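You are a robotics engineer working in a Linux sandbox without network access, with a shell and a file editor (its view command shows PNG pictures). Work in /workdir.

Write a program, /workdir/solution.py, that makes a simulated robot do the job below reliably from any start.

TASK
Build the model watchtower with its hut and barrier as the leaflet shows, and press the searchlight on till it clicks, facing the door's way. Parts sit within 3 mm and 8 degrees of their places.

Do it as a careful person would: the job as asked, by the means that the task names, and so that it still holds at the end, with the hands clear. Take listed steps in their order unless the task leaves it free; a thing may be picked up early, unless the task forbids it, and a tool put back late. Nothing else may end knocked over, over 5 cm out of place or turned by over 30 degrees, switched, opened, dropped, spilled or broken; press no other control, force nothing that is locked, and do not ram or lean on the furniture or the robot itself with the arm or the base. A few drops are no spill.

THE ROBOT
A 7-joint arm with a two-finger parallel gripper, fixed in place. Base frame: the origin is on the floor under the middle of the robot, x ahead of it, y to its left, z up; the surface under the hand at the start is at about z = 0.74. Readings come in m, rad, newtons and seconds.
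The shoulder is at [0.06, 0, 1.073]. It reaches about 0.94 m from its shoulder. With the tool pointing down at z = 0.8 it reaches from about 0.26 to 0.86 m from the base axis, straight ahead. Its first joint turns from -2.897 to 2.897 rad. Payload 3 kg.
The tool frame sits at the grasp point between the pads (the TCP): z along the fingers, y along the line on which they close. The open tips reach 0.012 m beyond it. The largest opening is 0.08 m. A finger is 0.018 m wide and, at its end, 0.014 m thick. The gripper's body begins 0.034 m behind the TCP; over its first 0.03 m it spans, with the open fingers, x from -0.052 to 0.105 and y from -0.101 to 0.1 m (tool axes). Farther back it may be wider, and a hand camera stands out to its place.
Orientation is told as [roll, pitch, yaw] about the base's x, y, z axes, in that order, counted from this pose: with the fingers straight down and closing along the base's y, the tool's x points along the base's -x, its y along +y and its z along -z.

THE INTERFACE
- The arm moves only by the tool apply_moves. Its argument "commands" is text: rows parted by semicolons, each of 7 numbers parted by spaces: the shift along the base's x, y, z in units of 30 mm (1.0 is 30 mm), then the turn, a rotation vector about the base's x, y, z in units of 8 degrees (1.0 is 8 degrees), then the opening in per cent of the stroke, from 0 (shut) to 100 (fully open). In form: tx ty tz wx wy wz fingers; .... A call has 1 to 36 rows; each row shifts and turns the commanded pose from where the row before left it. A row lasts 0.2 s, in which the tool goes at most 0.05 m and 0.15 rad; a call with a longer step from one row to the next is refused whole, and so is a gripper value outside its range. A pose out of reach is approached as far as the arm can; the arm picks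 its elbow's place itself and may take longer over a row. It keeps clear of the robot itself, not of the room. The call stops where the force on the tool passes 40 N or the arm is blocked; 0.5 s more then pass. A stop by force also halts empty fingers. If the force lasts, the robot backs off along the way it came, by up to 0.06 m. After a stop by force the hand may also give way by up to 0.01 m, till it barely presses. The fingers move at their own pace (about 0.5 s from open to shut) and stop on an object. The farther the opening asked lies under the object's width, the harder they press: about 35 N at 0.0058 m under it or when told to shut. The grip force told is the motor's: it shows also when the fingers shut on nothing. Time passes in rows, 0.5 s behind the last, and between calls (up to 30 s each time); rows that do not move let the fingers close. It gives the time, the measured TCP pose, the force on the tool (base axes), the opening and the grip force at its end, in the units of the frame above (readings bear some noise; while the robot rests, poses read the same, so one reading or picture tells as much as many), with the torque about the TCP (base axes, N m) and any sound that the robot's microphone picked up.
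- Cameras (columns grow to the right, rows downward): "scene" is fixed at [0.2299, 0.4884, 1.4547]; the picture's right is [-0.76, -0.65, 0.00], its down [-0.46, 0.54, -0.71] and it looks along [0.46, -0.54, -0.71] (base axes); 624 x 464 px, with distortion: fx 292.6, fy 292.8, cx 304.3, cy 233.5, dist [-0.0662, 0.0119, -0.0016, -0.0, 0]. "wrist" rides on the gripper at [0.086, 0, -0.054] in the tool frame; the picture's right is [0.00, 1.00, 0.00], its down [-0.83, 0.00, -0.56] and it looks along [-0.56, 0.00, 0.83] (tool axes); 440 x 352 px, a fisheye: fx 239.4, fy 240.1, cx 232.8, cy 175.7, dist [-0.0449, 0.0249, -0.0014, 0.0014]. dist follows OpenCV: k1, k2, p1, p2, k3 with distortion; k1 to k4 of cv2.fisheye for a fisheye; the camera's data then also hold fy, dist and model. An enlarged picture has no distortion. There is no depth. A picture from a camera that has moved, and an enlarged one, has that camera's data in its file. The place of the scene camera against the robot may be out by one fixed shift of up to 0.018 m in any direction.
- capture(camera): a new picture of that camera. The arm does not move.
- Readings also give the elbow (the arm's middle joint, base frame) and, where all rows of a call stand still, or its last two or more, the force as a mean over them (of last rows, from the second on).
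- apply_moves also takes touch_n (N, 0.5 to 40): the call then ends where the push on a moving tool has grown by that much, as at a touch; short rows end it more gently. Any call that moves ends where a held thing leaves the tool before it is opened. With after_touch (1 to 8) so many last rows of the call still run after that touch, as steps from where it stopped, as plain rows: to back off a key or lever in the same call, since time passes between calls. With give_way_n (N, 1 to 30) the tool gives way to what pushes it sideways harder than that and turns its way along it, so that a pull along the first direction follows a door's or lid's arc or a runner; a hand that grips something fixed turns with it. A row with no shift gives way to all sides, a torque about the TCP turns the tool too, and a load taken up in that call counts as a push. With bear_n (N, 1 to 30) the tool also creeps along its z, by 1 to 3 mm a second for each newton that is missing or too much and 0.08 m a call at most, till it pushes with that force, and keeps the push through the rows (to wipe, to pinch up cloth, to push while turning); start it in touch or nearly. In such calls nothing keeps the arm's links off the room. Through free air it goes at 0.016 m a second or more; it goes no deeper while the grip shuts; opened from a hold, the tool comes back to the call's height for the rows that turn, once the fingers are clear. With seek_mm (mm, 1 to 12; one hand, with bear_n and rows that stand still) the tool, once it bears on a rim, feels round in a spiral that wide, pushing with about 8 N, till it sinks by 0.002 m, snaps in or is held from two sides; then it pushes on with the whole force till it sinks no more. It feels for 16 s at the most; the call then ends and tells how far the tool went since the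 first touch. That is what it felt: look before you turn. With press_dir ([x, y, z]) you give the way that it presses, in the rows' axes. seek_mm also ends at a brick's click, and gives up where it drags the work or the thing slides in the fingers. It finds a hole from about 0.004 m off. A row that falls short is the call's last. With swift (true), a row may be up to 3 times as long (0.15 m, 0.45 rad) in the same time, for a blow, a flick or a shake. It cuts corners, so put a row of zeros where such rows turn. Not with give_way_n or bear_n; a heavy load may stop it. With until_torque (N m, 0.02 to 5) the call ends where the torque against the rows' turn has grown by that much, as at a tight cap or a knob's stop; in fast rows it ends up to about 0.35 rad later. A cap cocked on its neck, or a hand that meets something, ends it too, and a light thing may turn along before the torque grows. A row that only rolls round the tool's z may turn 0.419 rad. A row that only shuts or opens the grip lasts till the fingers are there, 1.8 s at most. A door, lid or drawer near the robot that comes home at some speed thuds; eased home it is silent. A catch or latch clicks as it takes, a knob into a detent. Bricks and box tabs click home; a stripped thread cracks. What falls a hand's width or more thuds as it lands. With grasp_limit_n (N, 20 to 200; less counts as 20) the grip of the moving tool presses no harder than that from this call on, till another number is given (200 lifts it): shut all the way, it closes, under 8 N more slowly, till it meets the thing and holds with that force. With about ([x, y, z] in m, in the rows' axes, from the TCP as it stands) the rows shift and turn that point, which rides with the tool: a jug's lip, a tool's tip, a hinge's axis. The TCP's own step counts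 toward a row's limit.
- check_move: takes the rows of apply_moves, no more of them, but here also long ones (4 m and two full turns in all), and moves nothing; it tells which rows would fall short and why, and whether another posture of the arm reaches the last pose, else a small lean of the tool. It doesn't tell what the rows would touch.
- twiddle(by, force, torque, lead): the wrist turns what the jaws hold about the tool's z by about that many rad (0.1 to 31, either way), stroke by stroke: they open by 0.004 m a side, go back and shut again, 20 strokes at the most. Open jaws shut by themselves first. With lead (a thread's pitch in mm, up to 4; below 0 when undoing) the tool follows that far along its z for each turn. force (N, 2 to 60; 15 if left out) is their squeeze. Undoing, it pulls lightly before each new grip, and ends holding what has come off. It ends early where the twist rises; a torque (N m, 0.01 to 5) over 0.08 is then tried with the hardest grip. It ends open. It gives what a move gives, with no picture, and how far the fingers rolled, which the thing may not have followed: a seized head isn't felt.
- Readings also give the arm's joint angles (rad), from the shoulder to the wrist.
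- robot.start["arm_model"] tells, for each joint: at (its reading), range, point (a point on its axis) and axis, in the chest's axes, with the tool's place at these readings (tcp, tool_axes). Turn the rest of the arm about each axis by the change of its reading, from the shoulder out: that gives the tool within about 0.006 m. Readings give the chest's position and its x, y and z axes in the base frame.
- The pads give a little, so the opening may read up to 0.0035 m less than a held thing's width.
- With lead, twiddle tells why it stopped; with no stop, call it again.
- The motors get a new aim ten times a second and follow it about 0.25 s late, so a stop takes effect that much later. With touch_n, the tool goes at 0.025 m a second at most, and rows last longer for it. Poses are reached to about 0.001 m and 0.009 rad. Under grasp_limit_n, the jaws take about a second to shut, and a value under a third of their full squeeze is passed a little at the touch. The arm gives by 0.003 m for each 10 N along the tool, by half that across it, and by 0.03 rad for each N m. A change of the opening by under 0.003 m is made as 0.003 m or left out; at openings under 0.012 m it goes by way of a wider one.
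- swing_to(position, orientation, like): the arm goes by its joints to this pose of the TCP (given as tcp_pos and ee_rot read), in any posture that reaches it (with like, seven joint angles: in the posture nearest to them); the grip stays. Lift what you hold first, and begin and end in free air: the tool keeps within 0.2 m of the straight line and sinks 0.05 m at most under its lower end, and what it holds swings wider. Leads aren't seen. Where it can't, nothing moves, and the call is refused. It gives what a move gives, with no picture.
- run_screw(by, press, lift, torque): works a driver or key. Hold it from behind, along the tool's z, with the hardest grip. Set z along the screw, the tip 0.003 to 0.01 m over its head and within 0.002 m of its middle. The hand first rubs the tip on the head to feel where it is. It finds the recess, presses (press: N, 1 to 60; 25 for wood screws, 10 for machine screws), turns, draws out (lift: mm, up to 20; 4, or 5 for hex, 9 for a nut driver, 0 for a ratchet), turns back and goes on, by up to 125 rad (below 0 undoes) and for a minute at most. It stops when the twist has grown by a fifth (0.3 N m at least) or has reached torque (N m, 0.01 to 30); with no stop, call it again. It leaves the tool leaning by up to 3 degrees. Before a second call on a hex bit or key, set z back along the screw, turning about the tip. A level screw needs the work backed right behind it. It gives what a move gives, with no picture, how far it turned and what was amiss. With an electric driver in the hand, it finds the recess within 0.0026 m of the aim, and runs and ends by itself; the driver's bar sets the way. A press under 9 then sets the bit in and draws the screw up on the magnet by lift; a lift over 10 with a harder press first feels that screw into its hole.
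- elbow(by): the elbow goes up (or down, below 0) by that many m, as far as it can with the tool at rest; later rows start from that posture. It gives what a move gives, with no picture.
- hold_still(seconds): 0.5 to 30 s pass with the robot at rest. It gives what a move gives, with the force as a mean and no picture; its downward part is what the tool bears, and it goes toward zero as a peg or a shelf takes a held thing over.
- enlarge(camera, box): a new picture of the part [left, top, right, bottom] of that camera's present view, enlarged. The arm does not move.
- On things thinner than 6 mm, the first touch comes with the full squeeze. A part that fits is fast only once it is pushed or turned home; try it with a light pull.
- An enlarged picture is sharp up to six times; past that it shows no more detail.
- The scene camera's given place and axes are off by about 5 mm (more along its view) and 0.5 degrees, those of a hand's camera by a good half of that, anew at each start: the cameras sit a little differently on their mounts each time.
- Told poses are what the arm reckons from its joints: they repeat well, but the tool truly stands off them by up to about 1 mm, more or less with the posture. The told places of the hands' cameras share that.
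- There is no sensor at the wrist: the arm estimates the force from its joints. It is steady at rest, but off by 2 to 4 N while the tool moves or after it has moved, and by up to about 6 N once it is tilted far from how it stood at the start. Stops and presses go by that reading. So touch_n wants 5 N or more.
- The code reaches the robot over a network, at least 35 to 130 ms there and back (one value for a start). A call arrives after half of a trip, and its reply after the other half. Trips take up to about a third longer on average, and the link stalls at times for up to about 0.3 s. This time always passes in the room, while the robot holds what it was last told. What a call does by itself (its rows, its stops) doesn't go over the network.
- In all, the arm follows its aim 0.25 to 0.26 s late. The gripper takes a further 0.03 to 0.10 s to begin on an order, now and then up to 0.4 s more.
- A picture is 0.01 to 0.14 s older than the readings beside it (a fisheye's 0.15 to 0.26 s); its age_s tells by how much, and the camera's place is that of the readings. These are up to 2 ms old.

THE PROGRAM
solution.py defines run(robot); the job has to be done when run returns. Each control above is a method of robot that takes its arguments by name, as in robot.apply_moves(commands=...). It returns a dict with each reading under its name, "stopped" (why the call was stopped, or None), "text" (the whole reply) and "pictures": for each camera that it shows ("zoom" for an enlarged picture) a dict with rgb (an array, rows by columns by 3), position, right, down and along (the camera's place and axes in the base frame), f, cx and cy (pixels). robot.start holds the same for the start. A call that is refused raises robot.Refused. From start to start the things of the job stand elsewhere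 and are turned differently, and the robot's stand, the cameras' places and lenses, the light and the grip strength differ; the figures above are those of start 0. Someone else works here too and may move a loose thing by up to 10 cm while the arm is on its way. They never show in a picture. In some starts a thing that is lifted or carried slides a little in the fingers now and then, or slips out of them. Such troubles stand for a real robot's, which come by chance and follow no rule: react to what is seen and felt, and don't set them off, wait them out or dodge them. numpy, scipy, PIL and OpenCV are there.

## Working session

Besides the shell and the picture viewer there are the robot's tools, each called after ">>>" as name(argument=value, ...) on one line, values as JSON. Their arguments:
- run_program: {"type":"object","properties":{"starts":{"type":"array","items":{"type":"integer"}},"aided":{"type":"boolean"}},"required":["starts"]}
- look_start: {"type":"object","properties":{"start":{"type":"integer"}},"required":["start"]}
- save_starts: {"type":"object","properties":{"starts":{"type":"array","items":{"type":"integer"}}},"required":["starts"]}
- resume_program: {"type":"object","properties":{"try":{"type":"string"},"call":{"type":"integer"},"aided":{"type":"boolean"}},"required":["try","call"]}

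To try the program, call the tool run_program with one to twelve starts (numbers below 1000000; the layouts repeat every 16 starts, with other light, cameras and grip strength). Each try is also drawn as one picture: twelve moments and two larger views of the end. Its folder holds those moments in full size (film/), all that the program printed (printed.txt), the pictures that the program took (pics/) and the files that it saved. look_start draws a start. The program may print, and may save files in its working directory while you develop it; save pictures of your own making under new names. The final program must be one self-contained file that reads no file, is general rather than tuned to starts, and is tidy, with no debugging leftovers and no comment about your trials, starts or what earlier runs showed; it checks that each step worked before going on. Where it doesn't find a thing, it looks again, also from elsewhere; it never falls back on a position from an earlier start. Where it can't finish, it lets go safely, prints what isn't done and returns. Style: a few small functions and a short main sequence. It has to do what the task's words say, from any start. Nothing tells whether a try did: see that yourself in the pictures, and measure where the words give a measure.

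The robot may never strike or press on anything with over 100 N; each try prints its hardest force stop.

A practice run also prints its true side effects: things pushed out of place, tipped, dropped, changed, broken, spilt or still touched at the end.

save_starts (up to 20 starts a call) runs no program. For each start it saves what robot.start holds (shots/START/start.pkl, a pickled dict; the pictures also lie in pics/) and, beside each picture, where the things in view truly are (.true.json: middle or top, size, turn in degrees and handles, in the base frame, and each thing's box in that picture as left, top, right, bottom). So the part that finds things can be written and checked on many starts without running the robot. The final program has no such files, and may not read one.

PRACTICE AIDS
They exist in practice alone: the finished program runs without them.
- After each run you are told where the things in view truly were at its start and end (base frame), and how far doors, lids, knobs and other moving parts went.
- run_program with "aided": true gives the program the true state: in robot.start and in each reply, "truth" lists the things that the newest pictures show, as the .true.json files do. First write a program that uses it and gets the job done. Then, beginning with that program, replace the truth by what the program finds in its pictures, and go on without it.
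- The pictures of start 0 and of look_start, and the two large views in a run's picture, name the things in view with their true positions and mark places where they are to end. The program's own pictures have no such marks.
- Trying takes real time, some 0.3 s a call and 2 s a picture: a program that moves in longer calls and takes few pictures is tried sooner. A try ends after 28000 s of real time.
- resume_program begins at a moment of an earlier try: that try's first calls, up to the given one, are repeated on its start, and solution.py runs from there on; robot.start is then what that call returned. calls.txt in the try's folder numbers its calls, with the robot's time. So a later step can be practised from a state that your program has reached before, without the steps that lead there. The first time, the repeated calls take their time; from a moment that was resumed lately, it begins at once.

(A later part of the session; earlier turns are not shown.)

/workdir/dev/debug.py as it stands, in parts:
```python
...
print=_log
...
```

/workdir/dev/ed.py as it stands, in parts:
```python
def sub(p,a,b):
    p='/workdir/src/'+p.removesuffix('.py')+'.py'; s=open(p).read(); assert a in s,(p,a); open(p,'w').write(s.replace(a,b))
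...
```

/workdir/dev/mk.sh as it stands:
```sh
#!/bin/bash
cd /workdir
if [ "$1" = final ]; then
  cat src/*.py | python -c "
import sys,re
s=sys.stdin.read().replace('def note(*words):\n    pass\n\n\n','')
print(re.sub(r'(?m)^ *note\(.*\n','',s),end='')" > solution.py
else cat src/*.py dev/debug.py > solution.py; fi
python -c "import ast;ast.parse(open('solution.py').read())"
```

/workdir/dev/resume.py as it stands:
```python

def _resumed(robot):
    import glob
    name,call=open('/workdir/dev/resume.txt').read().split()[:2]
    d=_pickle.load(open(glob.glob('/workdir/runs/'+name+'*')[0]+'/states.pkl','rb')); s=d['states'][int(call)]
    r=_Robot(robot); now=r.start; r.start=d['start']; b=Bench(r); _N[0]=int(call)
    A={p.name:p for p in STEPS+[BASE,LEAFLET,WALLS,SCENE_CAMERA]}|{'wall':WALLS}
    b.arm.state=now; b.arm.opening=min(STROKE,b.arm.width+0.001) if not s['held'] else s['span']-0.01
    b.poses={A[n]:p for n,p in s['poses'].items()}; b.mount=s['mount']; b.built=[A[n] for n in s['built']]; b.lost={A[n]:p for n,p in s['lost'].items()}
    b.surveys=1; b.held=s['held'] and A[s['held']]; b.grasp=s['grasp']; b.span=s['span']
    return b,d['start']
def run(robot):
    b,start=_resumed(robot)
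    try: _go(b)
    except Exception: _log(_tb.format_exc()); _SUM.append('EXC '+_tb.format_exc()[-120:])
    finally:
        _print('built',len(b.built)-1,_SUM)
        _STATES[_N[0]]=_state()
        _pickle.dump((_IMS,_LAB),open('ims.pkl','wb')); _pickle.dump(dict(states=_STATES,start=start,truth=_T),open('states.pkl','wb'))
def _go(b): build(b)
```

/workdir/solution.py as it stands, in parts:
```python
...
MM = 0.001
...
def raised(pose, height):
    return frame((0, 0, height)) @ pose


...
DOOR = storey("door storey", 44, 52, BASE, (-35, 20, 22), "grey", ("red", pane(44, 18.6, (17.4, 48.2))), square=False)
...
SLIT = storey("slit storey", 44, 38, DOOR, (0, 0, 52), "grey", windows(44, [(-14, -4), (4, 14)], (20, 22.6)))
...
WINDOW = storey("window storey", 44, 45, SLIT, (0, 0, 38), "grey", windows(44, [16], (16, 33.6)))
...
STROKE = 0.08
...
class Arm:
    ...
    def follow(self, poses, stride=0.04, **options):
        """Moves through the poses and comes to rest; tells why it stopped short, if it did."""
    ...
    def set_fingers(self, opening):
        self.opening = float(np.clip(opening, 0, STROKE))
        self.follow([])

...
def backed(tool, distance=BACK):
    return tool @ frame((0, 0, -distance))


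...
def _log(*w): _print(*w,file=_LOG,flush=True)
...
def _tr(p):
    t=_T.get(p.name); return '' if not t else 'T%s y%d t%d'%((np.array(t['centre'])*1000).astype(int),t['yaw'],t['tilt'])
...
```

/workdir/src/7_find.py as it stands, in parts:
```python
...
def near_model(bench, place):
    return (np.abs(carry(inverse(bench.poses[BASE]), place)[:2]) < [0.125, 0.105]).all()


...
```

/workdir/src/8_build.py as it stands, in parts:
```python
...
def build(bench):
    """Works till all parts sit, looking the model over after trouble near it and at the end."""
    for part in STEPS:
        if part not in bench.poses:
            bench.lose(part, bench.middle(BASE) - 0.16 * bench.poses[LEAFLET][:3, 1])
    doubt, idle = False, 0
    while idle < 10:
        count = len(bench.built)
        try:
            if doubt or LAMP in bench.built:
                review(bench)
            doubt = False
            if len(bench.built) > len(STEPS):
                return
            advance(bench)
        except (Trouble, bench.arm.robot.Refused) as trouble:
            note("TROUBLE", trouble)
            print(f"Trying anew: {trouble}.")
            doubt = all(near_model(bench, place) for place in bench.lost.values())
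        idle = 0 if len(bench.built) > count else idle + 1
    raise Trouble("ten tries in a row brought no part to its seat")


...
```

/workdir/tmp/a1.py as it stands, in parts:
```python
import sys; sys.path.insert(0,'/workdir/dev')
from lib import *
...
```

```bash
cd /workdir && cat src/6_plan.py
```

```text
# ---------------------------------------------------------------- choosing grasps

Grasps = collections.namedtuple("Grasps", "tools spans costs families")
Carry = collections.namedtuple("Carry", "grasp span family goal taking leaving postures final dragged",
                               defaults=[False, False])
PAD = np.array([(x, 0, z) for x in np.linspace(-8, 8, 9) for z in np.linspace(-7, 11, 10)]) * MM
HAND_CORNERS = np.vstack([carry(pose, shape.corners) for shape, pose in hand(np.eye(4), 0.05)])
BACK, LIFT = 0.06, 0.04


def backed(tool, distance=BACK):
    return tool @ frame((0, 0, -distance))


@functools.cache
def grasps_of(part):
    """Tool poses in the part's axes whose pads sit well; those of a family differ only by a shift."""
    found, families = [], itertools.count()
    for axis, (low, high), rectangles in part.grips:
        faces = np.array(rectangles) * MM
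        least, most = faces[..., 0].min(0), faces[..., 1].max(0)
        step = np.clip((most - least).min() / 12, 1.5 * MM, 4 * MM)
        places = np.array([(least[0] / 2 + most[0] / 2 + across * step, height) for across in range(-7, 8)
                           for height in np.arange(least[1] - 6 * MM, most[1] + 10 * MM, step)])
        for sign, tilt in itertools.product((0, np.pi), np.arange(-180, 180, 10) * DEG):
            facing, family = spin((axis - 1) * np.pi / 2 + sign) @ frame(turn=(0, tilt, 0)) @ DOWN, next(families)
            pads = (places[:, None] + np.delete(carry(facing, PAD), axis, axis=1))[:, :, None]
            shares = ((pads >= faces[..., 0]) & (pads <= faces[..., 1])).all(3).any(2).mean(1)
            for place, share in zip(places, shares / shares.max()):
                cost = 3 * (1 - share) ** 2 + 100 * abs(place[0]) + 15 * abs(place[1] - 0.7 * most[1])
                if share > 0.3 and cost < 3:
                    tool = facing.copy()
                    tool[:3, 3] = np.insert(place, axis, (low + high) / 2 * MM)
                    found.append((tool, (high - low) * MM, cost, family))
    return Grasps(*map(np.array, zip(*sorted(found, key=lambda grasp: grasp[2]))))


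class Site:
    """A pose of a part, and what it costs to take it or leave it there with each of the wanted grasps.

    The palm and the arm are to have the spare room on top of their usual one.
    """

    def __init__(self, bench, part, pose, others, wanted=True, spare=0):
        self.bench, self.pose, self.grasps, self.spare = bench, pose, grasps_of(part), spare
        self.cloud = np.vstack([others, np.pad(carry(pose, part.shape.cloud), ((0, 0), (0, 1)))])
        self.tools = pose @ self.grasps.tools
        self.strain, self.joints = np.full(len(self.tools), np.inf), np.zeros((len(self.tools), 7))
        self.tried = {}
        ups = self.tools[:, 2]
        usable = wanted & ((ups[:, :3] @ HAND_CORNERS.T).min(1) + ups[:, 3] > TABLE + 1.6 * MM) & (ups[:, 2] < 0.01)
        if usable.any():
            numbers, firsts, family = np.unique(self.grasps.families[usable], return_index=True, return_inverse=True)
            tools = self.tools[usable][firsts]
            joints, ease = bench.arm.postures(tools)
            for near in (backed(tools), raised(tools, LIFT)):
                ease = np.minimum(ease, bench.arm.solve(near, joints)[1] + 0.1)
            tilts = np.arccos(-tools[:, 2, 2].clip(-1, 1))
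            strain = 1.5 * tilts ** 2 + 8 * np.maximum(0, 0.25 - ease) + 0.5 * np.abs(joints[:, TWIST])
            strain += [bench.failures[part, number] for number in numbers]
            self.strain[usable], self.joints[usable] = np.where(ease > 0.02, strain, np.inf)[family], joints[family]

    def room(self, index, shape, opening=0):
        """The least room round the palm and arm, or round the fingers, at a grasp and on the ways to it and from it."""
        tool, room = self.tools[index], np.inf
        for near in (tool, backed(tool, BACK / 3), backed(tool, BACK * 2 / 3), backed(tool), raised(tool, LIFT / 2)):
            bodies = [body for body in hand(near, opening) if body[0] is shape]
            joints = self.joints[index] if shape is PALM and near is tool else None
            room = min(room, self.bench.slack(bodies, self.cloud, joints) - (self.spare if shape is PALM else 0))
            if room <= 0:
                break
        return room

    def squeeze(self, index):
        """The cost of cramped room at a grasp, and the opening to use. Strikes off near grasps that must fail too."""
        if index not in self.tried:
            best = np.inf, 0
            room = palm = self.room(index, PALM)
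            for more, cost in ((6 * MM, 2), (10 * MM, 0.5), (16 * MM, 0)):
                opening = self.grasps.spans[index] + more
                room = self.room(index, FINGER, opening) if room > 0 else room
                if room > 0:
                    cost += 3 * max(0, 1 - (palm + self.spare) / (8 * MM)) + 3 * max(0, 1 - room / (2.5 * MM))
                    best = min(best, (cost, opening))
            if best[0] == np.inf:
                near = np.linalg.norm(self.tools[:, :3, 3] - self.tools[index, :3, 3], axis=1) <= -room
                self.strain[near & (self.grasps.families == self.grasps.families[index])] = np.inf
            self.tried[index] = best
        return self.tried[index]


def best_carry(source, targets, thrift=0.5):
    """A cheap grasp that serves both at the source and at one of the targets, or None."""
    grasps = source.grasps
    costs = np.array([grasps.costs + source.strain + target.strain
                      + 0.1 * np.abs(source.joints - target.joints).max(1) for target in targets])
    least, best = np.inf, None
    for number, index in zip(*np.unravel_index(np.argsort(costs, axis=None), costs.shape)):
        cost, target = costs[number, index], targets[number]
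        if cost == np.inf or best and cost >= least - thrift:
            break
        if source.strain[index] + target.strain[index] < np.inf and cost + target.squeeze(index)[0] < least:
            (here, taking), (there, leaving) = source.squeeze(index), target.squeeze(index)
            if cost + here + there < least:
                least = cost + here + there
                best = Carry(grasps.tools[index], grasps.spans[index], grasps.families[index], target.pose,
                             taking, leaving, (source.joints[index], target.joints[index]))
    return best


def passable_carry(bench, part, source, targets):
    """The best carry for which the arm, with the part in its fingers, has a clear way; or None."""
    laden = copy.copy(bench)
    laden.held, laden.poses = part, {other: pose for other, pose in bench.poses.items() if other is not part}
    while plan := best_carry(source, targets):
        laden.grasp = plan.grasp
        tools = [raised(source.pose @ plan.grasp, LIFT), backed(raised(plan.goal, 0.01) @ plan.grasp)]
        if laden.way_between(tools, bench.arm.solve(tools, plan.postures)[0]):
            return plan
        for target in targets:
            target.strain[source.grasps.families == plan.family] = np.inf
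    return None


def usable(site):
    return best_carry(site, [site], np.inf) is not None


def poses_at_step(bench, part):
    """Where things will be when it is this part's turn."""
    poses = bench.obstacles
    for earlier in STEPS[:STEPS.index(part)]:
        if earlier not in bench.built:
            poses[earlier] = poses[earlier.under] @ earlier.seat
    return poses


def free_places(bench, part):
    """Bare places on the table, handy for the arm, as fresh views show them."""
    things = cloud_of({other: pose for other, pose in bench.poses.items() if other not in (part, WALLS, SCENE_CAMERA)})
    grid = np.array([(x, y, -0.01) for x in np.arange(-0.2, 0.21, 0.02) for y in np.arange(-0.2, 0.21, 0.02)])
    for tile in sorted(bench.tiles(bench.middle(BASE)), key=lambda tile: abs(np.hypot(*tile[:2]) - 0.55))[:4]:
        for view in bench.look(tile, 0.22, distance=0.4, slant=18 * DEG, target=ANYTHING):
            edges, places = unrest(view)[1], tile + grid
            bare = np.all([plain_share(view, edges, places, radius)[0] > 0.95 for radius in (0.01, 0.03, 0.05)], axis=0)
            places = places[bare & bench.on_table(places, 0.11)]
            rooms = cdist(places[:, :2], things[::5, :2]).min(1, initial=1)
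            merits = np.minimum(rooms, 0.14) - 0.6 * np.abs(np.hypot(*places[:, :2].T) - 0.58)
            for _ in range(3):
                if len(places) and merits.max() > -1:
                    place = places[merits.argmax()]
                    merits[np.linalg.norm(places - place, axis=1) < 0.08] = -1
                    yield place


def stopover(bench, part, source, seats, later):
    """A carry to a free place from which the part can go to its seat, or at least lies more nearly upright."""
    now, upright = cloud_of(bench.obstacles, part), source.pose[2, 2]
    takeable, seatable = source.strain < np.inf, np.any([seat.strain < np.inf for seat in seats], axis=0)
    rests = sorted((same for rest in part.rests for same in part.alike(rest)[:4 if rest[2, 2] < 0.99 else 1]),
                   key=lambda rest: -rest[2, 2])
    places = []
    for place in free_places(bench, part):
        places.append(place)
        for rest, turn in itertools.product(rests, np.arange(0, 360, 30) * DEG):
            pose = frame(place) @ spin(bearing(place) + turn) @ rest
            if rest[2, 2] > upright - 0.2 and best_carry(Site(bench, part, pose, later, seatable), seats, np.inf):
                plan = passable_carry(bench, part, source, [Site(bench, part, pose, now, takeable)])
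                if plan:
                    return plan
    for rest, place in itertools.product(rests, places):
        if rest[2, 2] > upright - 0.2:
            turned = [frame(place) @ spin(turn) @ rest for turn in np.arange(0, 360, 60) * DEG]
            plan = passable_carry(bench, part, source, [Site(bench, part, pose, now, takeable) for pose in turned])
            if plan:
                return plan
    return None


def pinches(part, pose, least):
    """Outward-leaning tool poses, with widths, that close squarely or not on at least this area of two flanks."""
    points, normals = carry(pose, part.shape.spots), part.shape.normals @ pose[:3, :3].T
    middle, found = carry(pose, part.shape.middle), []
    for turn, tilt, roll, short, rise in itertools.product(range(-60, 61, 10), (20, 30, 40, 50), (0, np.pi),
                                                           (0, 5, 10, 16, 24), (17, 20, 25, 31, 38, 46)):
        leaning = spin(bearing(middle) + turn * DEG) @ frame((-short * MM, 0, 0), (0, -tilt * DEG, 0))
        tool = frame((*middle[:2], TABLE + rise * MM)) @ leaning @ spin(roll) @ DOWN
        x, y, z = carry(inverse(tool), points).T
        between = (np.abs(x) < 9 * MM) & (np.abs(z - 2 * MM) < 9 * MM)
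        squareness = (np.outer((1, -1), normals[between] @ tool[:3, 1]) - 0.8).clip(0) / 0.2
        area = squareness.sum(1).min() * part.shape.pitch ** 2
        if area > least:
            found.append((area, tool @ frame((0, (y[between].min() + y[between].max()) / 2, 0)), np.ptp(y[between])))
    return [(tool, width) for _, tool, width in sorted(found, key=lambda pinch: -pinch[0])]


def dragging(bench, part):
    """A way to pinch a far part that no true grasp reaches and to drag it a little toward the robot, or None."""
    pose, cloud, others = bench.poses[part], cloud_of(bench.obstacles), cloud_of(bench.obstacles, part)
    found = pinches(part, pose, 50 * MM ** 2 / (1 + bench.impasses[part])) if np.hypot(*pose[:2, 3]) > 0.7 else []
    joints, ease = bench.arm.postures([tool for tool, _ in found]) if found else ([], np.zeros(0))
    for number in np.flatnonzero(ease > 0.02):
        (tool, width), posture, family = found[number], joints[number], -1 - number
        opening = min(width + 14 * MM, STROKE)
        rooms = (bench.slack(hand(backed(tool, way), opening), cloud, posture) for way in np.linspace(0, BACK, 4))
        if bench.failures[part, family] or any(room < 0 for room in rooms):
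            continue
        for turn in (0, 30, -30, 60, -60):
            shifts = [frame(carry(spin(bearing(pose[:, 3]) + turn * DEG), (-way, 0, 0))) for way in (0.02, 0.04, 0.06)]
            ends = bench.arm.solve([shift @ tool for shift in shifts], posture)[0]
            moved = [hand(shift @ tool, opening) + [(part.shape, raised(shift @ pose, 4 * MM))] for shift in shifts]
            if all(bench.slack(bodies, others, end) > 0 for bodies, end in zip(moved, ends)):
                return Carry(inverse(pose) @ tool, width, family, shifts[-1] @ pose, opening, opening,
                             (posture, ends[-1]), dragged=True)
    return None


def seats_of(bench, part, poses):
    """The part's seat, turned in all ways that serve, with as much spare room for the hand as is to be had."""
    fit_to_press = part is not LAMP or grasps_of(part).tools[:, 2, 2] < -np.cos(25 * DEG)
    for spare in np.array([3, 1.5, 0, -1.5, -3]) * MM:
        seats = [Site(bench, part, pose, cloud_of(poses, part), fit_to_press, spare)
                 for pose in part.alike(poses[part.under] @ part.seat)]
        if any(map(usable, seats)):
            break
    return seats


def next_carry(bench, part):
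    """The next carry of a part: to its seat if it is its turn and one grasp serves, else to a stopover or nearer."""
    poses = poses_at_step(bench, part)
    source, seats = Site(bench, part, bench.poses[part], cloud_of(bench.obstacles, part)), seats_of(bench, part, poses)
    due = all(earlier in bench.built for earlier in STEPS[:STEPS.index(part)])
    direct = due and passable_carry(bench, part, source, seats)
    if direct:
        return direct._replace(final=True)
    return stopover(bench, part, source, seats, cloud_of(poses, part)) if usable(source) else dragging(bench, part)


def shut_in(bench, part):
    """Whether the model, once built up to this part's step, would keep the arm from the part."""
    return not usable(Site(bench, part, bench.poses[part], cloud_of(poses_at_step(bench, part), part)))
```

```bash
cd /workdir && echo "028_start136 300" > dev/resume.txt && cat > dev/x_knock.py <<'E'

def _go(b):
    _N[0]=315; r=b.arm.robot; raw=r.r
    def show(tag):
        c=raw.capture(camera='scene'); tr=c.get('truth') or []
        for t in (tr['things'] if isinstance(tr,dict) else tr): _T[t['name']]=t
        _log('W',tag,c['time'],np.round(c['joint angles'],2).tolist(),np.round(c['tcp_pos'],3).tolist(),c['contact_force'],_tr(DOOR),_tr(SLIT),_tr(WINDOW))
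    b.arm.opening=0.007
    show('start')
    for k in range(3):
        b.arm.follow([raised(b.arm.tool,-3.3*MM)],stride=1.5*MM,touch_n=10); show('down')
    b.arm.set_fingers(.032); show('open')
    for k in range(2):
        b.arm.follow([backed(b.arm.tool,.03)],stride=.015); show('back')
    b.arm.set_fingers(STROKE); show('wide')
E
dev/mk.sh; cat dev/resume.py dev/x_knock.py >> solution.py
```

```text
(no output)
```

>>> resume_program(try="028_start136", call=315, aided=true)

```text
start 136: the program ran to its end; ended at 537 s after 1 calls; force stops 0; side effects: tower barrier is still touched; picture: runs/029_start136/film.png
truly, at the start (base frame, m): tower base middle [0.624, 0.146, 0.755], turned -4.0 degrees; door storey middle [0.388, -0.013, 0.77], turned -176.0 degrees; slit storey middle [0.564, 0.476, 0.763], turned -6.0 degrees; window storey middle [0.71, 0.004, 0.766], turned 119.0 degrees; tower ledge middle [0.529, 0.327, 0.751], turned 59.0 degrees; lookout cabin middle [0.727, 0.281, 0.762], turned -3.0 degrees; railed roof middle [0.768, 0.188, 0.752], turned -12.0 degrees; door stair middle [0.785, 0.452, 0.749], turned 96.0 degrees; sentry hut middle [0.636, 0.33, 0.764], turned 42.0 degrees; pointed roof middle [0.766, -0.108, 0.751], turned 88.0 degrees; striped barrier middle [0.507, -0.07, 0.752], turned -70.0 degrees; searchlight middle [0.584, -0.001, 0.75], turned -129.0 degrees
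truly, at the end (base frame, m): tower base middle [0.624, 0.146, 0.755], turned -4.0 degrees; door storey middle [0.591, 0.169, 0.792], turned -4.0 degrees; slit storey middle [0.592, 0.169, 0.837], turned -4.0 degrees; window storey middle [0.591, 0.169, 0.878], turned 175.0 degrees; tower ledge middle [0.529, 0.327, 0.751], turned 59.0 degrees; lookout cabin middle [0.727, 0.281, 0.762], turned -3.0 degrees; railed roof middle [0.435, 0.381, 0.752], turned -49.0 degrees; door stair middle [0.588, 0.134, 0.771], turned -4.0 degrees; sentry hut middle [0.675, 0.17, 0.786], turned -5.0 degrees; pointed roof middle [0.675, 0.17, 0.815], turned 85.0 degrees; striped barrier middle [0.656, 0.101, 0.783], turned -4.0 degrees; searchlight middle [0.584, -0.001, 0.75], turned -129.0 degrees; leaflet middle [0.924, 0.167, 0.873], turned -92.0 degrees
built 6 ["EXC ['tcp_pos'],3).tolist(),c['contact_force'],_tr(DOOR),_tr(SLIT),_tr(WINDOW))\n                 ~^^^^^^^^\nKeyError: 'time'\n"]
```

```bash
cd /workdir && python - <<'E'
s=open('dev/x_knock.py').read()
s=s.replace("_log('W',tag,c['time'],np.round(c['joint angles'],2).tolist(),np.round(c['tcp_pos'],3).tolist(),c['contact_force'],","a=b.arm.state; _log('W',tag,a['time'],np.round(a['joint angles'],2).tolist(),np.round(a['tcp_pos'],3).tolist(),a['contact_force'],a['gripper_width'],")
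open('dev/x_knock.py','w').write(s)
E
cat dev/x_knock.py; dev/mk.sh; cat dev/resume.py dev/x_knock.py >> solution.py
```

```text
def _go(b):
    _N[0]=315; r=b.arm.robot; raw=r.r
    def show(tag):
        c=raw.capture(camera='scene'); tr=c.get('truth') or []
        for t in (tr['things'] if isinstance(tr,dict) else tr): _T[t['name']]=t
        a=b.arm.state; _log('W',tag,a['time'],np.round(a['joint angles'],2).tolist(),np.round(a['tcp_pos'],3).tolist(),a['contact_force'],a['gripper_width'],_tr(DOOR),_tr(SLIT),_tr(WINDOW))
    b.arm.opening=0.007
    show('start')
    for k in range(3):
        b.arm.follow([raised(b.arm.tool,-3.3*MM)],stride=1.5*MM,touch_n=10); show('down')
    b.arm.set_fingers(.032); show('open')
    for k in range(2):
        b.arm.follow([backed(b.arm.tool,.03)],stride=.015); show('back')
    b.arm.set_fingers(STROKE); show('wide')
```

>>> resume_program(try="028_start136", call=315, aided=true)

```text
start 136: the program ran to its end; ended at 547 s after 15 calls; force stops 0; side effects: none; picture: runs/030_start136/film.png
truly, at the start (base frame, m): tower base middle [0.624, 0.146, 0.755], turned -4.0 degrees; door storey middle [0.388, -0.013, 0.77], turned -176.0 degrees; slit storey middle [0.564, 0.476, 0.763], turned -6.0 degrees; window storey middle [0.71, 0.004, 0.766], turned 119.0 degrees; tower ledge middle [0.529, 0.327, 0.751], turned 59.0 degrees; lookout cabin middle [0.727, 0.281, 0.762], turned -3.0 degrees; railed roof middle [0.768, 0.188, 0.752], turned -12.0 degrees; door stair middle [0.785, 0.452, 0.749], turned 96.0 degrees; sentry hut middle [0.636, 0.33, 0.764], turned 42.0 degrees; pointed roof middle [0.766, -0.108, 0.751], turned 88.0 degrees; striped barrier middle [0.507, -0.07, 0.752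], turned -70.0 degrees; searchlight middle [0.584, -0.001, 0.75], turned -129.0 degrees
truly, at the end (base frame, m): tower base middle [0.624, 0.146, 0.755], turned -4.0 degrees; door storey middle [0.591, 0.169, 0.792], turned -4.0 degrees; slit storey middle [0.524, 0.021, 0.762], turned -73.0 degrees; window storey middle [0.633, 0.131, 0.793], turned -127.0 degrees; tower ledge middle [0.529, 0.327, 0.751], turned 59.0 degrees; lookout cabin middle [0.727, 0.281, 0.762], turned -3.0 degrees; railed roof middle [0.435, 0.381, 0.752], turned -49.0 degrees; door stair middle [0.589, 0.134, 0.771], turned -5.0 degrees; sentry hut middle [0.675, 0.17, 0.786], turned -3.0 degrees; pointed roof middle [0.675, 0.17, 0.815], turned 87.0 degrees; striped barrier middle [0.656, 0.1, 0.774], turned -1.0 degrees; searchlight middle [0.584, -0.001, 0.75], turned -129.0 degrees; leaflet middle [0.924, 0.167, 0.873], turned -92.0 degrees
built 6 []
```

```bash
cd /workdir && cut -c1-260 runs/030_start136/log.txt; ls runs/030_start136/pics | tr '\n' ' '
```

```text
W start 537.0 [0.11, 0.93, 0.03, 1.3, 0.07, 1.41, -2.97] [0.686, 0.099, 0.8] [0.9, -0.6, 1.2] 0.0213 T[591 169 792] y-4 t0 T[592 169 837] y-4 t0 T[591 169 878] y175 t0
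W down 538.6 [0.11, 0.94, 0.03, 1.3, 0.07, 1.41, -2.97] [0.686, 0.099, 0.796] [1.0, -0.9, 1.3] 0.0213 T[591 169 792] y-4 t0 T[592 169 837] y-4 t0 T[591 169 878] y175 t0
W down 540.1 [0.11, 0.94, 0.03, 1.29, 0.07, 1.41, -2.97] [0.686, 0.099, 0.796] [-2.0, -1.5, 8.2] 0.0213 T[591 169 792] y-4 t0 T[524  21 762] y-73 t90 T[631 130 801] y-140 t82
W down 541.6 [0.1, 0.96, 0.03, 1.29, 0.07, 1.41, -2.97] [0.686, 0.099, 0.791] [1.4, -1.6, 4.3] 0.0213 T[591 169 792] y-4 t0 T[524  21 762] y-73 t90 T[631 130 798] y-138 t86
W open 542.8 [0.1, 0.95, 0.03, 1.31, 0.07, 1.39, -2.97] [0.686, 0.099, 0.789] [1.1, -1.7, 0.6] 0.0323 T[591 169 792] y-4 t0 T[524  21 762] y-73 t90 T[633 131 793] y-127 t90
W back 544.2 [0.1, 0.96, 0.04, 1.22, 0.07, 1.47, -2.96] [0.7, 0.098, 0.816] [0.4, -2.2, 0.1] 0.0323 T[591 169 792] y-4 t0 T[524  21 762] y-73 t90 T[633 131 793] y-127 t90
W back 545.6 [0.09, 0.98, 0.04, 1.1, 0.06, 1.56, -2.96] [0.715, 0.097, 0.842] [1.6, 0.2, 1.5] 0.0323 T[591 169 792] y-4 t0 T[524  21 762] y-73 t90 T[633 131 793] y-127 t90
W wide 546.7 [0.09, 0.98, 0.04, 1.1, 0.06, 1.56, -2.96] [0.715, 0.097, 0.842] [1.5, 0.1, 1.5] 0.0799 T[591 169 792] y-4 t0 T[524  21 762] y-73 t90 T[633 131 793] y-127 t90
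359_zoom.json 359_zoom.png 360_scene.json 360_scene.png 362_scene.json 362_scene.png 364_scene.json 364_scene.png 366_scene.json 366_scene.png 368_scene.json 368_scene.png 370_scene.json 370_scene.png 372_scene.json 372_scene.png 374_scene.json 374_scene.png 
```

```bash
cd /workdir && python - <<'E'
import cv2,numpy as np
ims=[cv2.imread(f'runs/030_start136/pics/{k}_scene.png') for k in (360,362,364,366)]
print(ims[0].shape)
cv2.imwrite('tmp_a.png',np.vstack([np.hstack(ims[:2]),np.hstack(ims[2:])]))
E
```

```text
(464, 624, 3)
```

View /workdir/tmp_a.png

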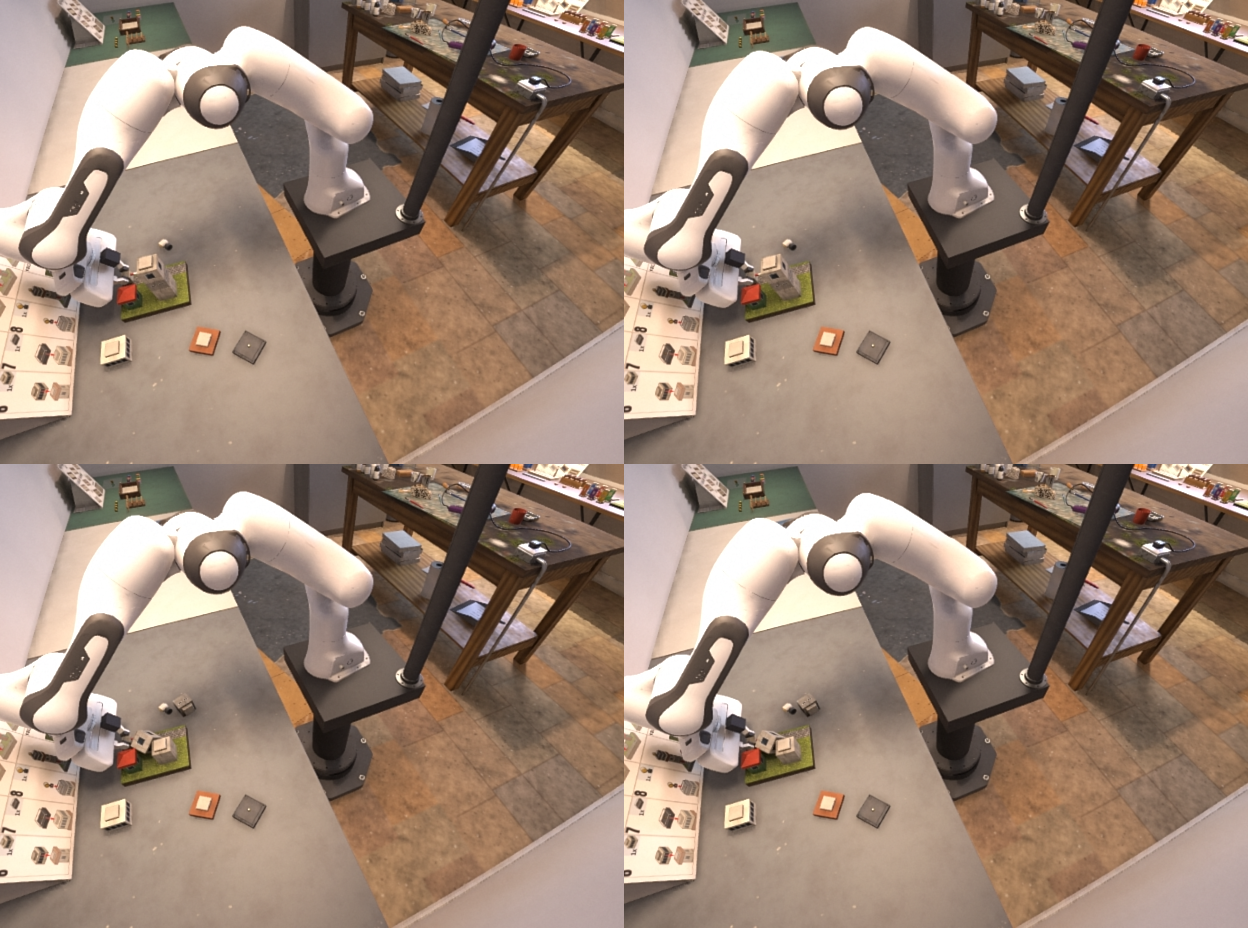

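```bash
cd /workdir && python - <<'E'
s=open('dev/x_knock.py').read()
i=s.index("    for k in range(3):")
s=s[:i]+"""    for k in range(6):
        b.arm.follow([]); show('still')
    for k in range(10):
        b.arm.follow([raised(b.arm.tool,-1.2*MM)],stride=1.5*MM,touch_n=10); show('down')
"""
open('dev/x_knock2.py','w').write(s)
E
dev/mk.sh; cat dev/resume.py dev/x_knock2.py >> solution.py
```

```text
(no output)
```

>>> resume_program(try="028_start136", call=315, aided=true)

```text
start 136: the program ran to its end; ended at 554 s after 33 calls; force stops 0; side effects: tower barrier is still touched; picture: runs/031_start136/film.png
truly, at the start (base frame, m): tower base middle [0.624, 0.146, 0.755], turned -4.0 degrees; door storey middle [0.388, -0.013, 0.77], turned -176.0 degrees; slit storey middle [0.564, 0.476, 0.763], turned -6.0 degrees; window storey middle [0.71, 0.004, 0.766], turned 119.0 degrees; tower ledge middle [0.529, 0.327, 0.751], turned 59.0 degrees; lookout cabin middle [0.727, 0.281, 0.762], turned -3.0 degrees; railed roof middle [0.768, 0.188, 0.752], turned -12.0 degrees; door stair middle [0.785, 0.452, 0.749], turned 96.0 degrees; sentry hut middle [0.636, 0.33, 0.764], turned 42.0 degrees; pointed roof middle [0.766, -0.108, 0.751], turned 88.0 degrees; striped barrier middle [0.507, -0.07, 0.752], turned -70.0 degrees; searchlight middle [0.584, -0.001, 0.75], turned -129.0 degrees
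truly, at the end (base frame, m): tower base middle [0.624, 0.146, 0.755], turned -4.0 degrees; door storey middle [0.591, 0.169, 0.792], turned -4.0 degrees; slit storey middle [0.412, 0.135, 0.762], turned -124.0 degrees; window storey middle [0.633, 0.131, 0.799], turned -135.0 degrees; tower ledge middle [0.529, 0.327, 0.751], turned 59.0 degrees; lookout cabin middle [0.727, 0.281, 0.762], turned -3.0 degrees; railed roof middle [0.435, 0.381, 0.752], turned -49.0 degrees; door stair middle [0.588, 0.134, 0.771], turned -4.0 degrees; sentry hut middle [0.675, 0.17, 0.787], turned -4.0 degrees; pointed roof middle [0.675, 0.171, 0.816], turned 86.0 degrees; striped barrier middle [0.656, 0.101, 0.774], turned -4.0 degrees; searchlight middle [0.584, -0.001, 0.75], turned -129.0 degrees; leaflet middle [0.924, 0.167, 0.873], turned -92.0 degrees
built 6 []
```

```bash
cd /workdir && cut -c1-260 runs/031_start136/log.txt
```

```text
W start 537.0 [0.11, 0.93, 0.03, 1.3, 0.07, 1.41, -2.97] [0.686, 0.099, 0.8] [0.9, -0.6, 1.2] 0.0213 T[591 169 792] y-4 t0 T[592 169 837] y-4 t0 T[591 169 878] y175 t0
W still 538.0 [0.11, 0.93, 0.03, 1.3, 0.07, 1.41, -2.97] [0.686, 0.099, 0.8] [0.9, -0.7, 1.2] 0.0213 T[591 169 792] y-4 t0 T[592 169 837] y-4 t0 T[591 169 878] y175 t0
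W still 538.9 [0.11, 0.93, 0.03, 1.3, 0.07, 1.41, -2.97] [0.686, 0.099, 0.8] [0.9, -0.6, 1.2] 0.0213 T[591 169 792] y-4 t0 T[592 169 837] y-4 t0 T[591 169 878] y175 t0
W still 539.8 [0.11, 0.93, 0.03, 1.3, 0.07, 1.41, -2.97] [0.686, 0.099, 0.8] [0.9, -0.6, 1.2] 0.0213 T[591 169 792] y-4 t0 T[592 169 837] y-4 t0 T[591 169 878] y175 t0
W still 540.7 [0.11, 0.93, 0.03, 1.3, 0.07, 1.41, -2.97] [0.686, 0.099, 0.8] [1.0, -0.6, 1.1] 0.0213 T[591 169 792] y-4 t0 T[592 169 837] y-4 t0 T[591 169 878] y175 t0
W still 541.6 [0.11, 0.93, 0.03, 1.3, 0.07, 1.41, -2.97] [0.686, 0.099, 0.8] [1.0, -0.6, 1.1] 0.0213 T[591 169 792] y-4 t0 T[592 169 837] y-4 t0 T[591 169 878] y175 t0
W still 542.6 [0.11, 0.93, 0.03, 1.3, 0.07, 1.41, -2.97] [0.686, 0.099, 0.8] [1.0, -0.7, 1.2] 0.0213 T[591 169 792] y-4 t0 T[592 169 837] y-4 t0 T[591 169 878] y175 t0
W down 543.9 [0.11, 0.94, 0.03, 1.3, 0.07, 1.41, -2.97] [0.686, 0.099, 0.798] [1.2, 0.0, 1.1] 0.0213 T[591 169 792] y-4 t0 T[592 169 837] y-4 t0 T[591 169 878] y175 t0
W down 545.0 [0.11, 0.94, 0.03, 1.3, 0.07, 1.41, -2.97] [0.686, 0.099, 0.797] [0.9, 0.2, 0.7] 0.0213 T[591 169 792] y-4 t0 T[592 169 837] y-4 t0 T[591 169 878] y175 t0
W down 546.1 [0.11, 0.94, 0.03, 1.3, 0.07, 1.4, -2.97] [0.686, 0.099, 0.797] [0.3, -0.4, 1.3] 0.0214 T[591 169 792] y-4 t0 T[442 132 769] y-99 t85 T[633 133 801] y-138 t82
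W down 547.4 [0.11, 0.94, 0.03, 1.3, 0.07, 1.4, -2.97] [0.686, 0.099, 0.794] [1.7, 0.7, 1.2] 0.0213 T[591 169 792] y-4 t0 T[412 135 762] y-124 t90 T[633 132 800] y-137 t84
W down 548.5 [0.11, 0.94, 0.03, 1.3, 0.07, 1.4, -2.97] [0.686, 0.099, 0.794] [1.4, 0.3, 1.4] 0.0213 T[591 169 792] y-4 t0 T[412 135 762] y-124 t90 T[633 132 800] y-137 t84
W down 549.7 [0.11, 0.95, 0.03, 1.3, 0.07, 1.4, -2.97] [0.686, 0.099, 0.792] [1.2, 0.2, 1.0] 0.0213 T[591 169 792] y-4 t0 T[412 135 762] y-124 t90 T[633 131 799] y-136 t86
W down 550.8 [0.1, 0.95, 0.03, 1.29, 0.07, 1.4, -2.97] [0.686, 0.099, 0.792] [1.2, 0.5, 3.8] 0.0213 T[591 169 792] y-4 t0 T[412 135 762] y-124 t90 T[633 131 799] y-136 t86
W down 551.9 [0.1, 0.96, 0.03, 1.29, 0.07, 1.41, -2.97] [0.686, 0.099, 0.791] [1.3, 0.4, 5.3] 0.0213 T[591 169 792] y-4 t0 T[412 135 762] y-124 t90 T[633 131 799] y-136 t86
W down 553.0 [0.1, 0.96, 0.03, 1.29, 0.07, 1.4, -2.97] [0.686, 0.099, 0.791] [0.9, 0.5, 5.0] 0.0213 T[591 169 792] y-4 t0 T[412 135 762] y-124 t90 T[633 131 799] y-135 t86
W down 554.1 [0.1, 0.95, 0.03, 1.29, 0.07, 1.4, -2.97] [0.686, 0.099, 0.791] [-2.6, 0.0, 10.5] 0.0213 T[591 169 792] y-4 t0 T[412 135 762] y-124 t90 T[633 131 799] y-135 t86
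```

```bash
cd /workdir && cat > tmp/e.py <<'E'
import sys; sys.path.insert(0,'/workdir/dev')
from ed import *
sub('8_build.py','''            doubt = all(near_model(bench, place) for place in bench.lost.values())
''','''            doubt = True
''')
sub('8_build.py','looking the model over after trouble near it and at the end','looking the model over after any trouble and at the end')
E
cat dev/ed.py; python tmp/e.py; cat src/3_vision.py
```

```text
def sub(p,a,b):
    p='/workdir/src/'+p.removesuffix('.py')+'.py'; s=open(p).read(); assert a in s,(p,a); open(p,'w').write(s.replace(a,b))
def between(p,a,b,new):
    p='/workdir/src/'+p.removesuffix('.py')+'.py'; s=open(p).read(); i=s.index(a); j=s.index(b,i) if b else len(s); open(p,'w').write(s[:i]+new+s[j:])


# ---------------------------------------------------------------- pictures

def sample(image, pixels):
    """Colours at sub-pixel places."""
    flat = pixels.reshape(-1, 2).astype(np.float32)
    rows = np.resize(flat, (len(flat) // 1024 + 1, 1024, 2))
    found = cv2.remap(image, rows, None, cv2.INTER_LINEAR, borderMode=cv2.BORDER_REPLICATE)
    return found.reshape(-1, 3)[:len(flat)].reshape(*pixels.shape[:-1], 3)


def toned(light):
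    """Light on a scale where equal steps are equal contrasts."""
    return np.log(np.sqrt(light) + 24)


class View:
    """An enlarged picture, its camera, and the (shape, pose) pairs known to stand in its way."""

    def __init__(self, picture, mount=np.eye(4), screens=()):
        self.rgb = picture["rgb"].astype(np.float32)
        self.light = cv2.GaussianBlur((self.rgb + 1) ** 2, (0, 0), 0.8)
        self.tone = toned(self.light)
        self.grey = np.median(self.tone[::4, ::4], axis=(0, 1))
        self.size = np.array(self.rgb.shape[1::-1])
        self.focal, self.centre = picture["f"], np.array([picture["cx"], picture["cy"]])
        axes = np.array([picture[axis] for axis in ("right", "down", "along")]).T
        self.told = frame(picture["position"], Rotation.from_matrix(axes).as_rotvec())
        self.pose = self.told @ mount
        self.screens = list(screens)
        self.maps = {}

    @property
    def eye(self):
        return self.pose[:3, 3]

    def local(self, points):
        return (points - self.eye) @ self.pose[:3, :3]

    def pixels(self, points):
        local = self.local(points)
        return local[..., :2] / np.maximum(local[..., 2:], MM) * self.focal + self.centre

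    def on_level(self, pixels, height):
        """Where the rays through these pixels meet a level plane."""
        rays = np.c_[(pixels - self.centre) / self.focal, np.ones(len(pixels))] @ self.pose[:3, :3].T
        return self.eye + rays * (height - self.eye[2]) / np.minimum(rays[:, 2:], -0.01)

    def scale(self, point):
        """Pixels per metre at a point."""
        return self.focal / max(self.local(point)[2], 0.02)

    def shows(self, points, owner=None):
        """Which points lie in the picture with no screen, save their owner, before them."""
        pixels = self.pixels(points)
        free = ((pixels > 3) & (pixels < self.size - 4)).all(1)
        for shape, pose in self.screens:
            if shape is not owner and free.any():
                back = inverse(pose)
                free[free] = ~shape.hides(carry(back, points[free]), carry(back, self.eye), shape.shade)
        return free

    def edges_of(self, shape, pose, screened=True):
        """Places, pixels, picture directions and lengths of the edge marks in sight."""
        seen = shape.marks_seen_from(carry(inverse(pose), self.eye))
        points, spans = carry(pose, shape.marks[seen]), shape.spans[seen] @ pose[:3, :3].T
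        if screened:
            free = self.shows(points, shape)
            points, spans = points[free], spans[free]
        strokes = self.pixels(points + spans / 2) - self.pixels(points - spans / 2)
        return points, self.pixels(points), unit(strokes), np.linalg.norm(strokes, axis=1)

    def nearest_edges(self, pixels, along, lengths, reach):
        """Offset (pixels) and contrast of the likeliest picture edge across each mark."""
        steps = np.arange(-np.ceil(reach) - 2, np.ceil(reach) + 3)
        taps = np.linspace(-0.4, 0.4, 5)[:, None] * (along * lengths[:, None])[:, None, None]
        across = steps[:, None, None] * (along @ [[0, 1], [-1, 0]])[:, None, None]
        profile = sample(self.light, pixels[:, None, None] + across + taps).mean(2)
        slope, contrast = (np.linalg.norm(p[:, 2:] - p[:, :-2], axis=2) for p in (profile, toned(profile)))
        before, here, after = slope[:, :-2], slope[:, 1:-1], slope[:, 2:]
        peaks = np.where((here >= before) & (here > after), contrast[:, 1:-1], 0)
        best = np.argmax(np.sqrt(peaks) * np.exp(-(steps[2:-2] / reach) ** 2), axis=1)
        before, here, after, peak = (a[np.arange(len(best)), best] for a in (before, here, after, peaks))
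        fraction = (after - before) / np.maximum(4 * here - 2 * (before + after), 1e-6)
        return steps[2:-2][best] + fraction * (peak > 0), peak


def firmness(contrast):
    return contrast ** 2 / (contrast ** 2 + 0.06 ** 2)


def edge_terms(view, shape, pose, reach):
    """For each mark in sight: its place, the way it would have to move, how far (m), and a weight."""
    points, pixels, along, lengths = view.edges_of(shape, pose)
    if not len(points):
        return np.zeros((0, 3)), np.zeros((0, 3)), np.zeros(0), np.zeros(0)
    scale = view.scale(pose[:3, 3])
    reach = max(reach * scale, 1.5)
    offsets, contrast = view.nearest_edges(pixels, along, lengths, reach)
    across, local = along @ [[0, 1], [-1, 0]], view.local(points)
    ways = np.c_[across, -np.sum(across * local[:, :2], axis=1) / local[:, 2]] @ view.pose[:3, :3].T
    weights = firmness(contrast) * np.minimum(lengths / scale / (3 * MM), 1.5) / (1 + (2.5 * offsets / reach) ** 2)
    return points, ways, offsets * local[:, 2] / view.focal, weights


LOOSE = np.array([20 * MM, 20 * MM, 1 * MM, 0.2 * DEG, 0.2 * DEG, 30 * DEG])
FREE = np.array([8 * MM, 8 * MM, 8 * MM, 2 * DEG, 2 * DEG, 5 * DEG])
ASKEW = np.array([8 * MM, 8 * MM, 8 * MM, 15 * DEG, 15 * DEG, 15 * DEG])
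REACHES = np.array([3, 2.5, 2, 1.5, 1, 1, 0.6, 0.6, 0.4]) * MM


def fitted(shape, guess, views, play=LOOSE, axes=np.eye(4), reaches=REACHES):
    """The pose whose edges lie on the pictures' edges; play is the guess's doubt along and about the axes."""
    basis = np.kron(np.eye(2), axes[:3, :3])
    stiffness = basis @ np.diag(play ** -2.0) @ basis.T
    pose = guess
    for reach in reaches:
        normal, pull = stiffness.copy(), stiffness @ np.concatenate(difference(pose, guess))
        for view in views:
            points, ways, gaps, weights = edge_terms(view, shape, pose, reach)
            levers = np.c_[ways, np.cross(points - pose[:3, 3], ways)]
            weighted = levers.T * weights / (0.3 * MM + reach) ** 2
            normal, pull = normal + weighted @ levers, pull + weighted @ gaps
        step = np.linalg.solve(normal, pull)
        pose = nudged(pose, step[:3], step[3:])
    return pose


# ---------------------------------------------------------------- recognising

def edge_maps(view, shrink):
    """For eight directions, how clearly an edge of that direction lies near each pixel of the shrunk picture."""
    if shrink not in view.maps:
        small = cv2.resize(view.tone, None, fx=shrink, fy=shrink, interpolation=cv2.INTER_AREA)
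        right, down = (cv2.Sobel(small, -1, *order) / 4 for order in ((1, 0), (0, 1)))
        slopes = [np.linalg.norm(down * np.cos(a) - right * np.sin(a), axis=2) for a in np.arange(8) * np.pi / 8]
        maps = [cv2.dilate(firmness(np.maximum(slopes[i] - 1.5 * slopes[i - 4], 0)), np.ones((2, 2))) for i in range(8)]
        view.maps[shrink] = np.array([np.pad(m - 0.6 * cv2.GaussianBlur(m, (0, 0), 5), 1) for m in maps], np.float32)
    return view.maps[shrink]


def searched(shape, stances, view, centre, radius, cell=2 * MM, keep=2):
    """The stances (poses about the origin), shifted level to within radius of centre, that best match the edges."""
    shrink = min(1, round(1.3 / (cell * view.scale(centre)), 2))
    maps = edge_maps(view, shrink)
    focal, middles = np.float32(view.focal * shrink), ((view.centre + 0.5) * shrink + 1.5).astype(np.float32)
    line = np.arange(-radius, radius + cell / 2, cell)
    shifts = np.array([(x, y, 0) for x in line for y in line if np.hypot(x, y) <= radius])
    steps, found = (shifts @ view.pose[:3, :3]).astype(np.float32).T[:, :, None], []
    for stance in stances:
        pose = frame((*centre[:2], 0)) @ stance
        points, _, along, lengths = view.edges_of(shape, pose, screened=False)
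        chosen = np.searchsorted(np.cumsum(lengths), (np.arange(90) + 0.5) / 90 * lengths.sum())
        x, y, z = view.local(points[chosen]).astype(np.float32).T[:, None] + steps
        columns, rows = ((a / z * focal + middle).clip(0, count - 1).astype(np.int32)
                         for a, middle, count in zip((x, y), middles, maps.shape[:0:-1]))
        directions = (np.round(bearing(along[chosen].T) * 8 / np.pi) % 8).astype(np.int32)
        scores = maps.ravel()[(directions * maps.shape[1] + rows) * maps.shape[2] + columns].mean(1)
        found.append((scores.max(), frame(shifts[scores.argmax()]) @ pose))
    best = []
    for _, pose in sorted(found, key=lambda f: -f[0]):
        if len(best) < keep and all(d > 5 * cell or a > 20 * DEG for d, a in (apart(pose, other) for other in best)):
            best.append(pose)
    return best


def edge_support(shape, pose, views, within=0.5 * MM):
    """The length (m) of the shape's edges that the pictures confirm, and the length in sight."""
    confirmed = total = 0
    for view in views:
        _, pixels, along, lengths = view.edges_of(shape, pose)
        if len(pixels):
            scale = view.scale(carry(pose, shape.middle))
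            near = max(within * scale, 1.2)
            offsets, contrast = view.nearest_edges(pixels, along, lengths, 1.5 * near)
            confirmed += lengths @ (firmness(1.5 * contrast) * np.exp(-(offsets / near) ** 4)) / scale
            total += lengths.sum() / scale
    return confirmed, total


def tints(view, pixels):
    """Brightness, redness and yellowness at pixels, against the grey of the table."""
    red, green, blue = np.moveaxis(sample(view.tone, pixels) - view.grey, -1, 0)
    return np.stack([(red + green) / 2, red - green, green - blue], -1)


def tint_of(shape, pose, views, colour):
    """The tints that the views show where the shape has this colour; not a number if none shows most of it."""
    found = []
    for view in views:
        seen = shape.spots_seen_from(carry(inverse(pose), view.eye))
        points = carry(pose, shape.spots[seen[shape.colours[seen] == colour]])
        points = points[view.shows(points, shape)]
        if len(points) > 0.6 * np.sum(shape.colours == colour):
            found += list(tints(view, view.pixels(points)))
    return np.median(found, axis=0) if found else np.full(3, np.nan)


def unrest(view):
    """How strongly corners, and edges of any kind, show round each pixel, known things apart."""
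    grid = np.dstack(np.meshgrid(*(np.arange(2, length, 4) for length in view.size)))
    bare = view.shows(view.on_level(grid.reshape(-1, 2), TABLE)).reshape(grid.shape[:2])
    bare = cv2.resize(cv2.erode(bare.astype(np.float32), np.ones((3, 3))), view.size) > 0.99
    right, down = (cv2.Sobel(view.tone, -1, *order) / 4 * bare[..., None] for order in ((1, 0), (0, 1)))
    slope = np.sqrt(np.sum(right ** 2 + down ** 2, axis=2)) + 1e-6
    xx, xy, yy = (cv2.GaussianBlur(firmness(slope / 2.5) / slope ** 2 * np.sum(a * b, axis=2), (0, 0), 9)
                  for a, b in ((right, right), (right, down), (down, down)))
    return (xx + yy) / 2 - np.hypot((xx - yy) / 2, xy), xx + yy


def plain_share(view, edges, places, radius):
    """For each place, the share of a ring about it that shows bare grey table, and the share that is in sight."""
    angles = np.arange(24) * np.pi / 12
    rings = places[:, None] + radius * np.c_[np.cos(angles), np.sin(angles), 0 * angles]
    pixels, shown = view.pixels(rings), view.shows(rings.reshape(-1, 3)).reshape(-1, len(angles))
    smooth = sample(cv2.merge([edges] * 3), pixels)[..., 0] < 0.13
    grey = np.abs(tints(view, pixels)[..., 1:]).max(-1) < 0.1
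    return (smooth & grey & shown).mean(1), shown.mean(1)


def lone_corners(view):
    """Places of corners, the strongest first: the clear ones amid bare table, and the doubtful ones."""
    corners, edges = unrest(view)
    rows, columns = np.nonzero((corners == cv2.dilate(corners, np.ones((15, 15)))) & (corners > 0.05))
    order = np.argsort(-corners[rows, columns])
    spots, clear = view.on_level(np.c_[columns, rows][order], TABLE + 0.02), corners[rows, columns][order] > 0.075
    free = view.shows(spots)
    if not free.any():
        return [], []
    plain, shown = plain_share(view, edges, spots, 0.06)
    likely = free & clear & (plain > 0.52 * shown)
    return spots[likely], spots[free & ~likely & (plain > np.where(clear, 0.1, 0.52) * shown)]


def stances(part, rests, step):
    """The part lying on the table at the origin in each of these ways, turned all round."""
    return [spin(angle) @ raised(rest, TABLE) for rest in rests
            for angle in np.arange(0, np.pi / 2 if part.square and abs(rest[2, 2]) > 0.99 else 2 * np.pi, step)]


def evidence(shape, pose, views, within=0.5 * MM):
    """The length (m) of edges that speak for the pose, less those that speak against it."""
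    confirmed, total = edge_support(shape, pose, views, within)
    return confirmed - total / 2


def match(shape, pose, views, within=0.5 * MM):
    """The share of the edges in sight that the pictures confirm."""
    confirmed, total = edge_support(shape, pose, views, within)
    return confirmed / (total + 0.01)


def relocated(shape, guess, views, radius, play=LOOSE, turns=(0,)):
    """The best fit within a level shift of radius from the guess."""
    turned = [spin(turn) @ frame((*-guess[:2, 3], 0)) @ guess for turn in turns]
    found = searched(shape, turned, views[-1], guess[:3, 3], radius, max(2 * MM, shape.radius / 35), 3)
    return max((fitted(shape, pose, views, play) for pose in [guess] + found), key=lambda p: match(shape, p, views))


def mount_error(shape, pose, views):
    """The wrist camera's offset from its told place, from views of one thing that lies on the table."""
    sightings = []
    for view in views:
        seen = relocated(shape, pose, [view], 25 * MM, FREE, np.arange(-3, 4) * DEG)
        seen = fitted(shape, seen, [view], FREE)
        if match(shape, seen, [view]) > 0.55:
            sightings.append((view.told, inverse(view.pose) @ seen))
    if len(sightings) < 3:
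        raise Trouble("the base is not where it was")

    def misfits(x):
        thing, mount = frame((x[0], x[1], TABLE)) @ spin(x[2]), frame(x[3:6], x[6:])
        gaps = [difference(thing, told @ mount @ local) for told, local in sightings]
        return np.concatenate([np.r_[shift / (0.5 * MM), turn / (0.25 * DEG)] for shift, turn in gaps]
                              + [x[3:6] / (3 * MM), x[6:] / (0.35 * DEG)])

    x = least_squares(misfits, np.r_[pose[:2, 3], bearing(pose[:, 0]), np.zeros(6)], loss="soft_l1", f_scale=2).x
    return frame(x[3:6], x[6:]), frame((x[0], x[1], TABLE)) @ spin(x[2])
```

```bash
cd /workdir && echo "028_start136 320" > dev/resume.txt; dev/mk.sh; cat dev/resume.py >> solution.py
```

```text
(no output)
```

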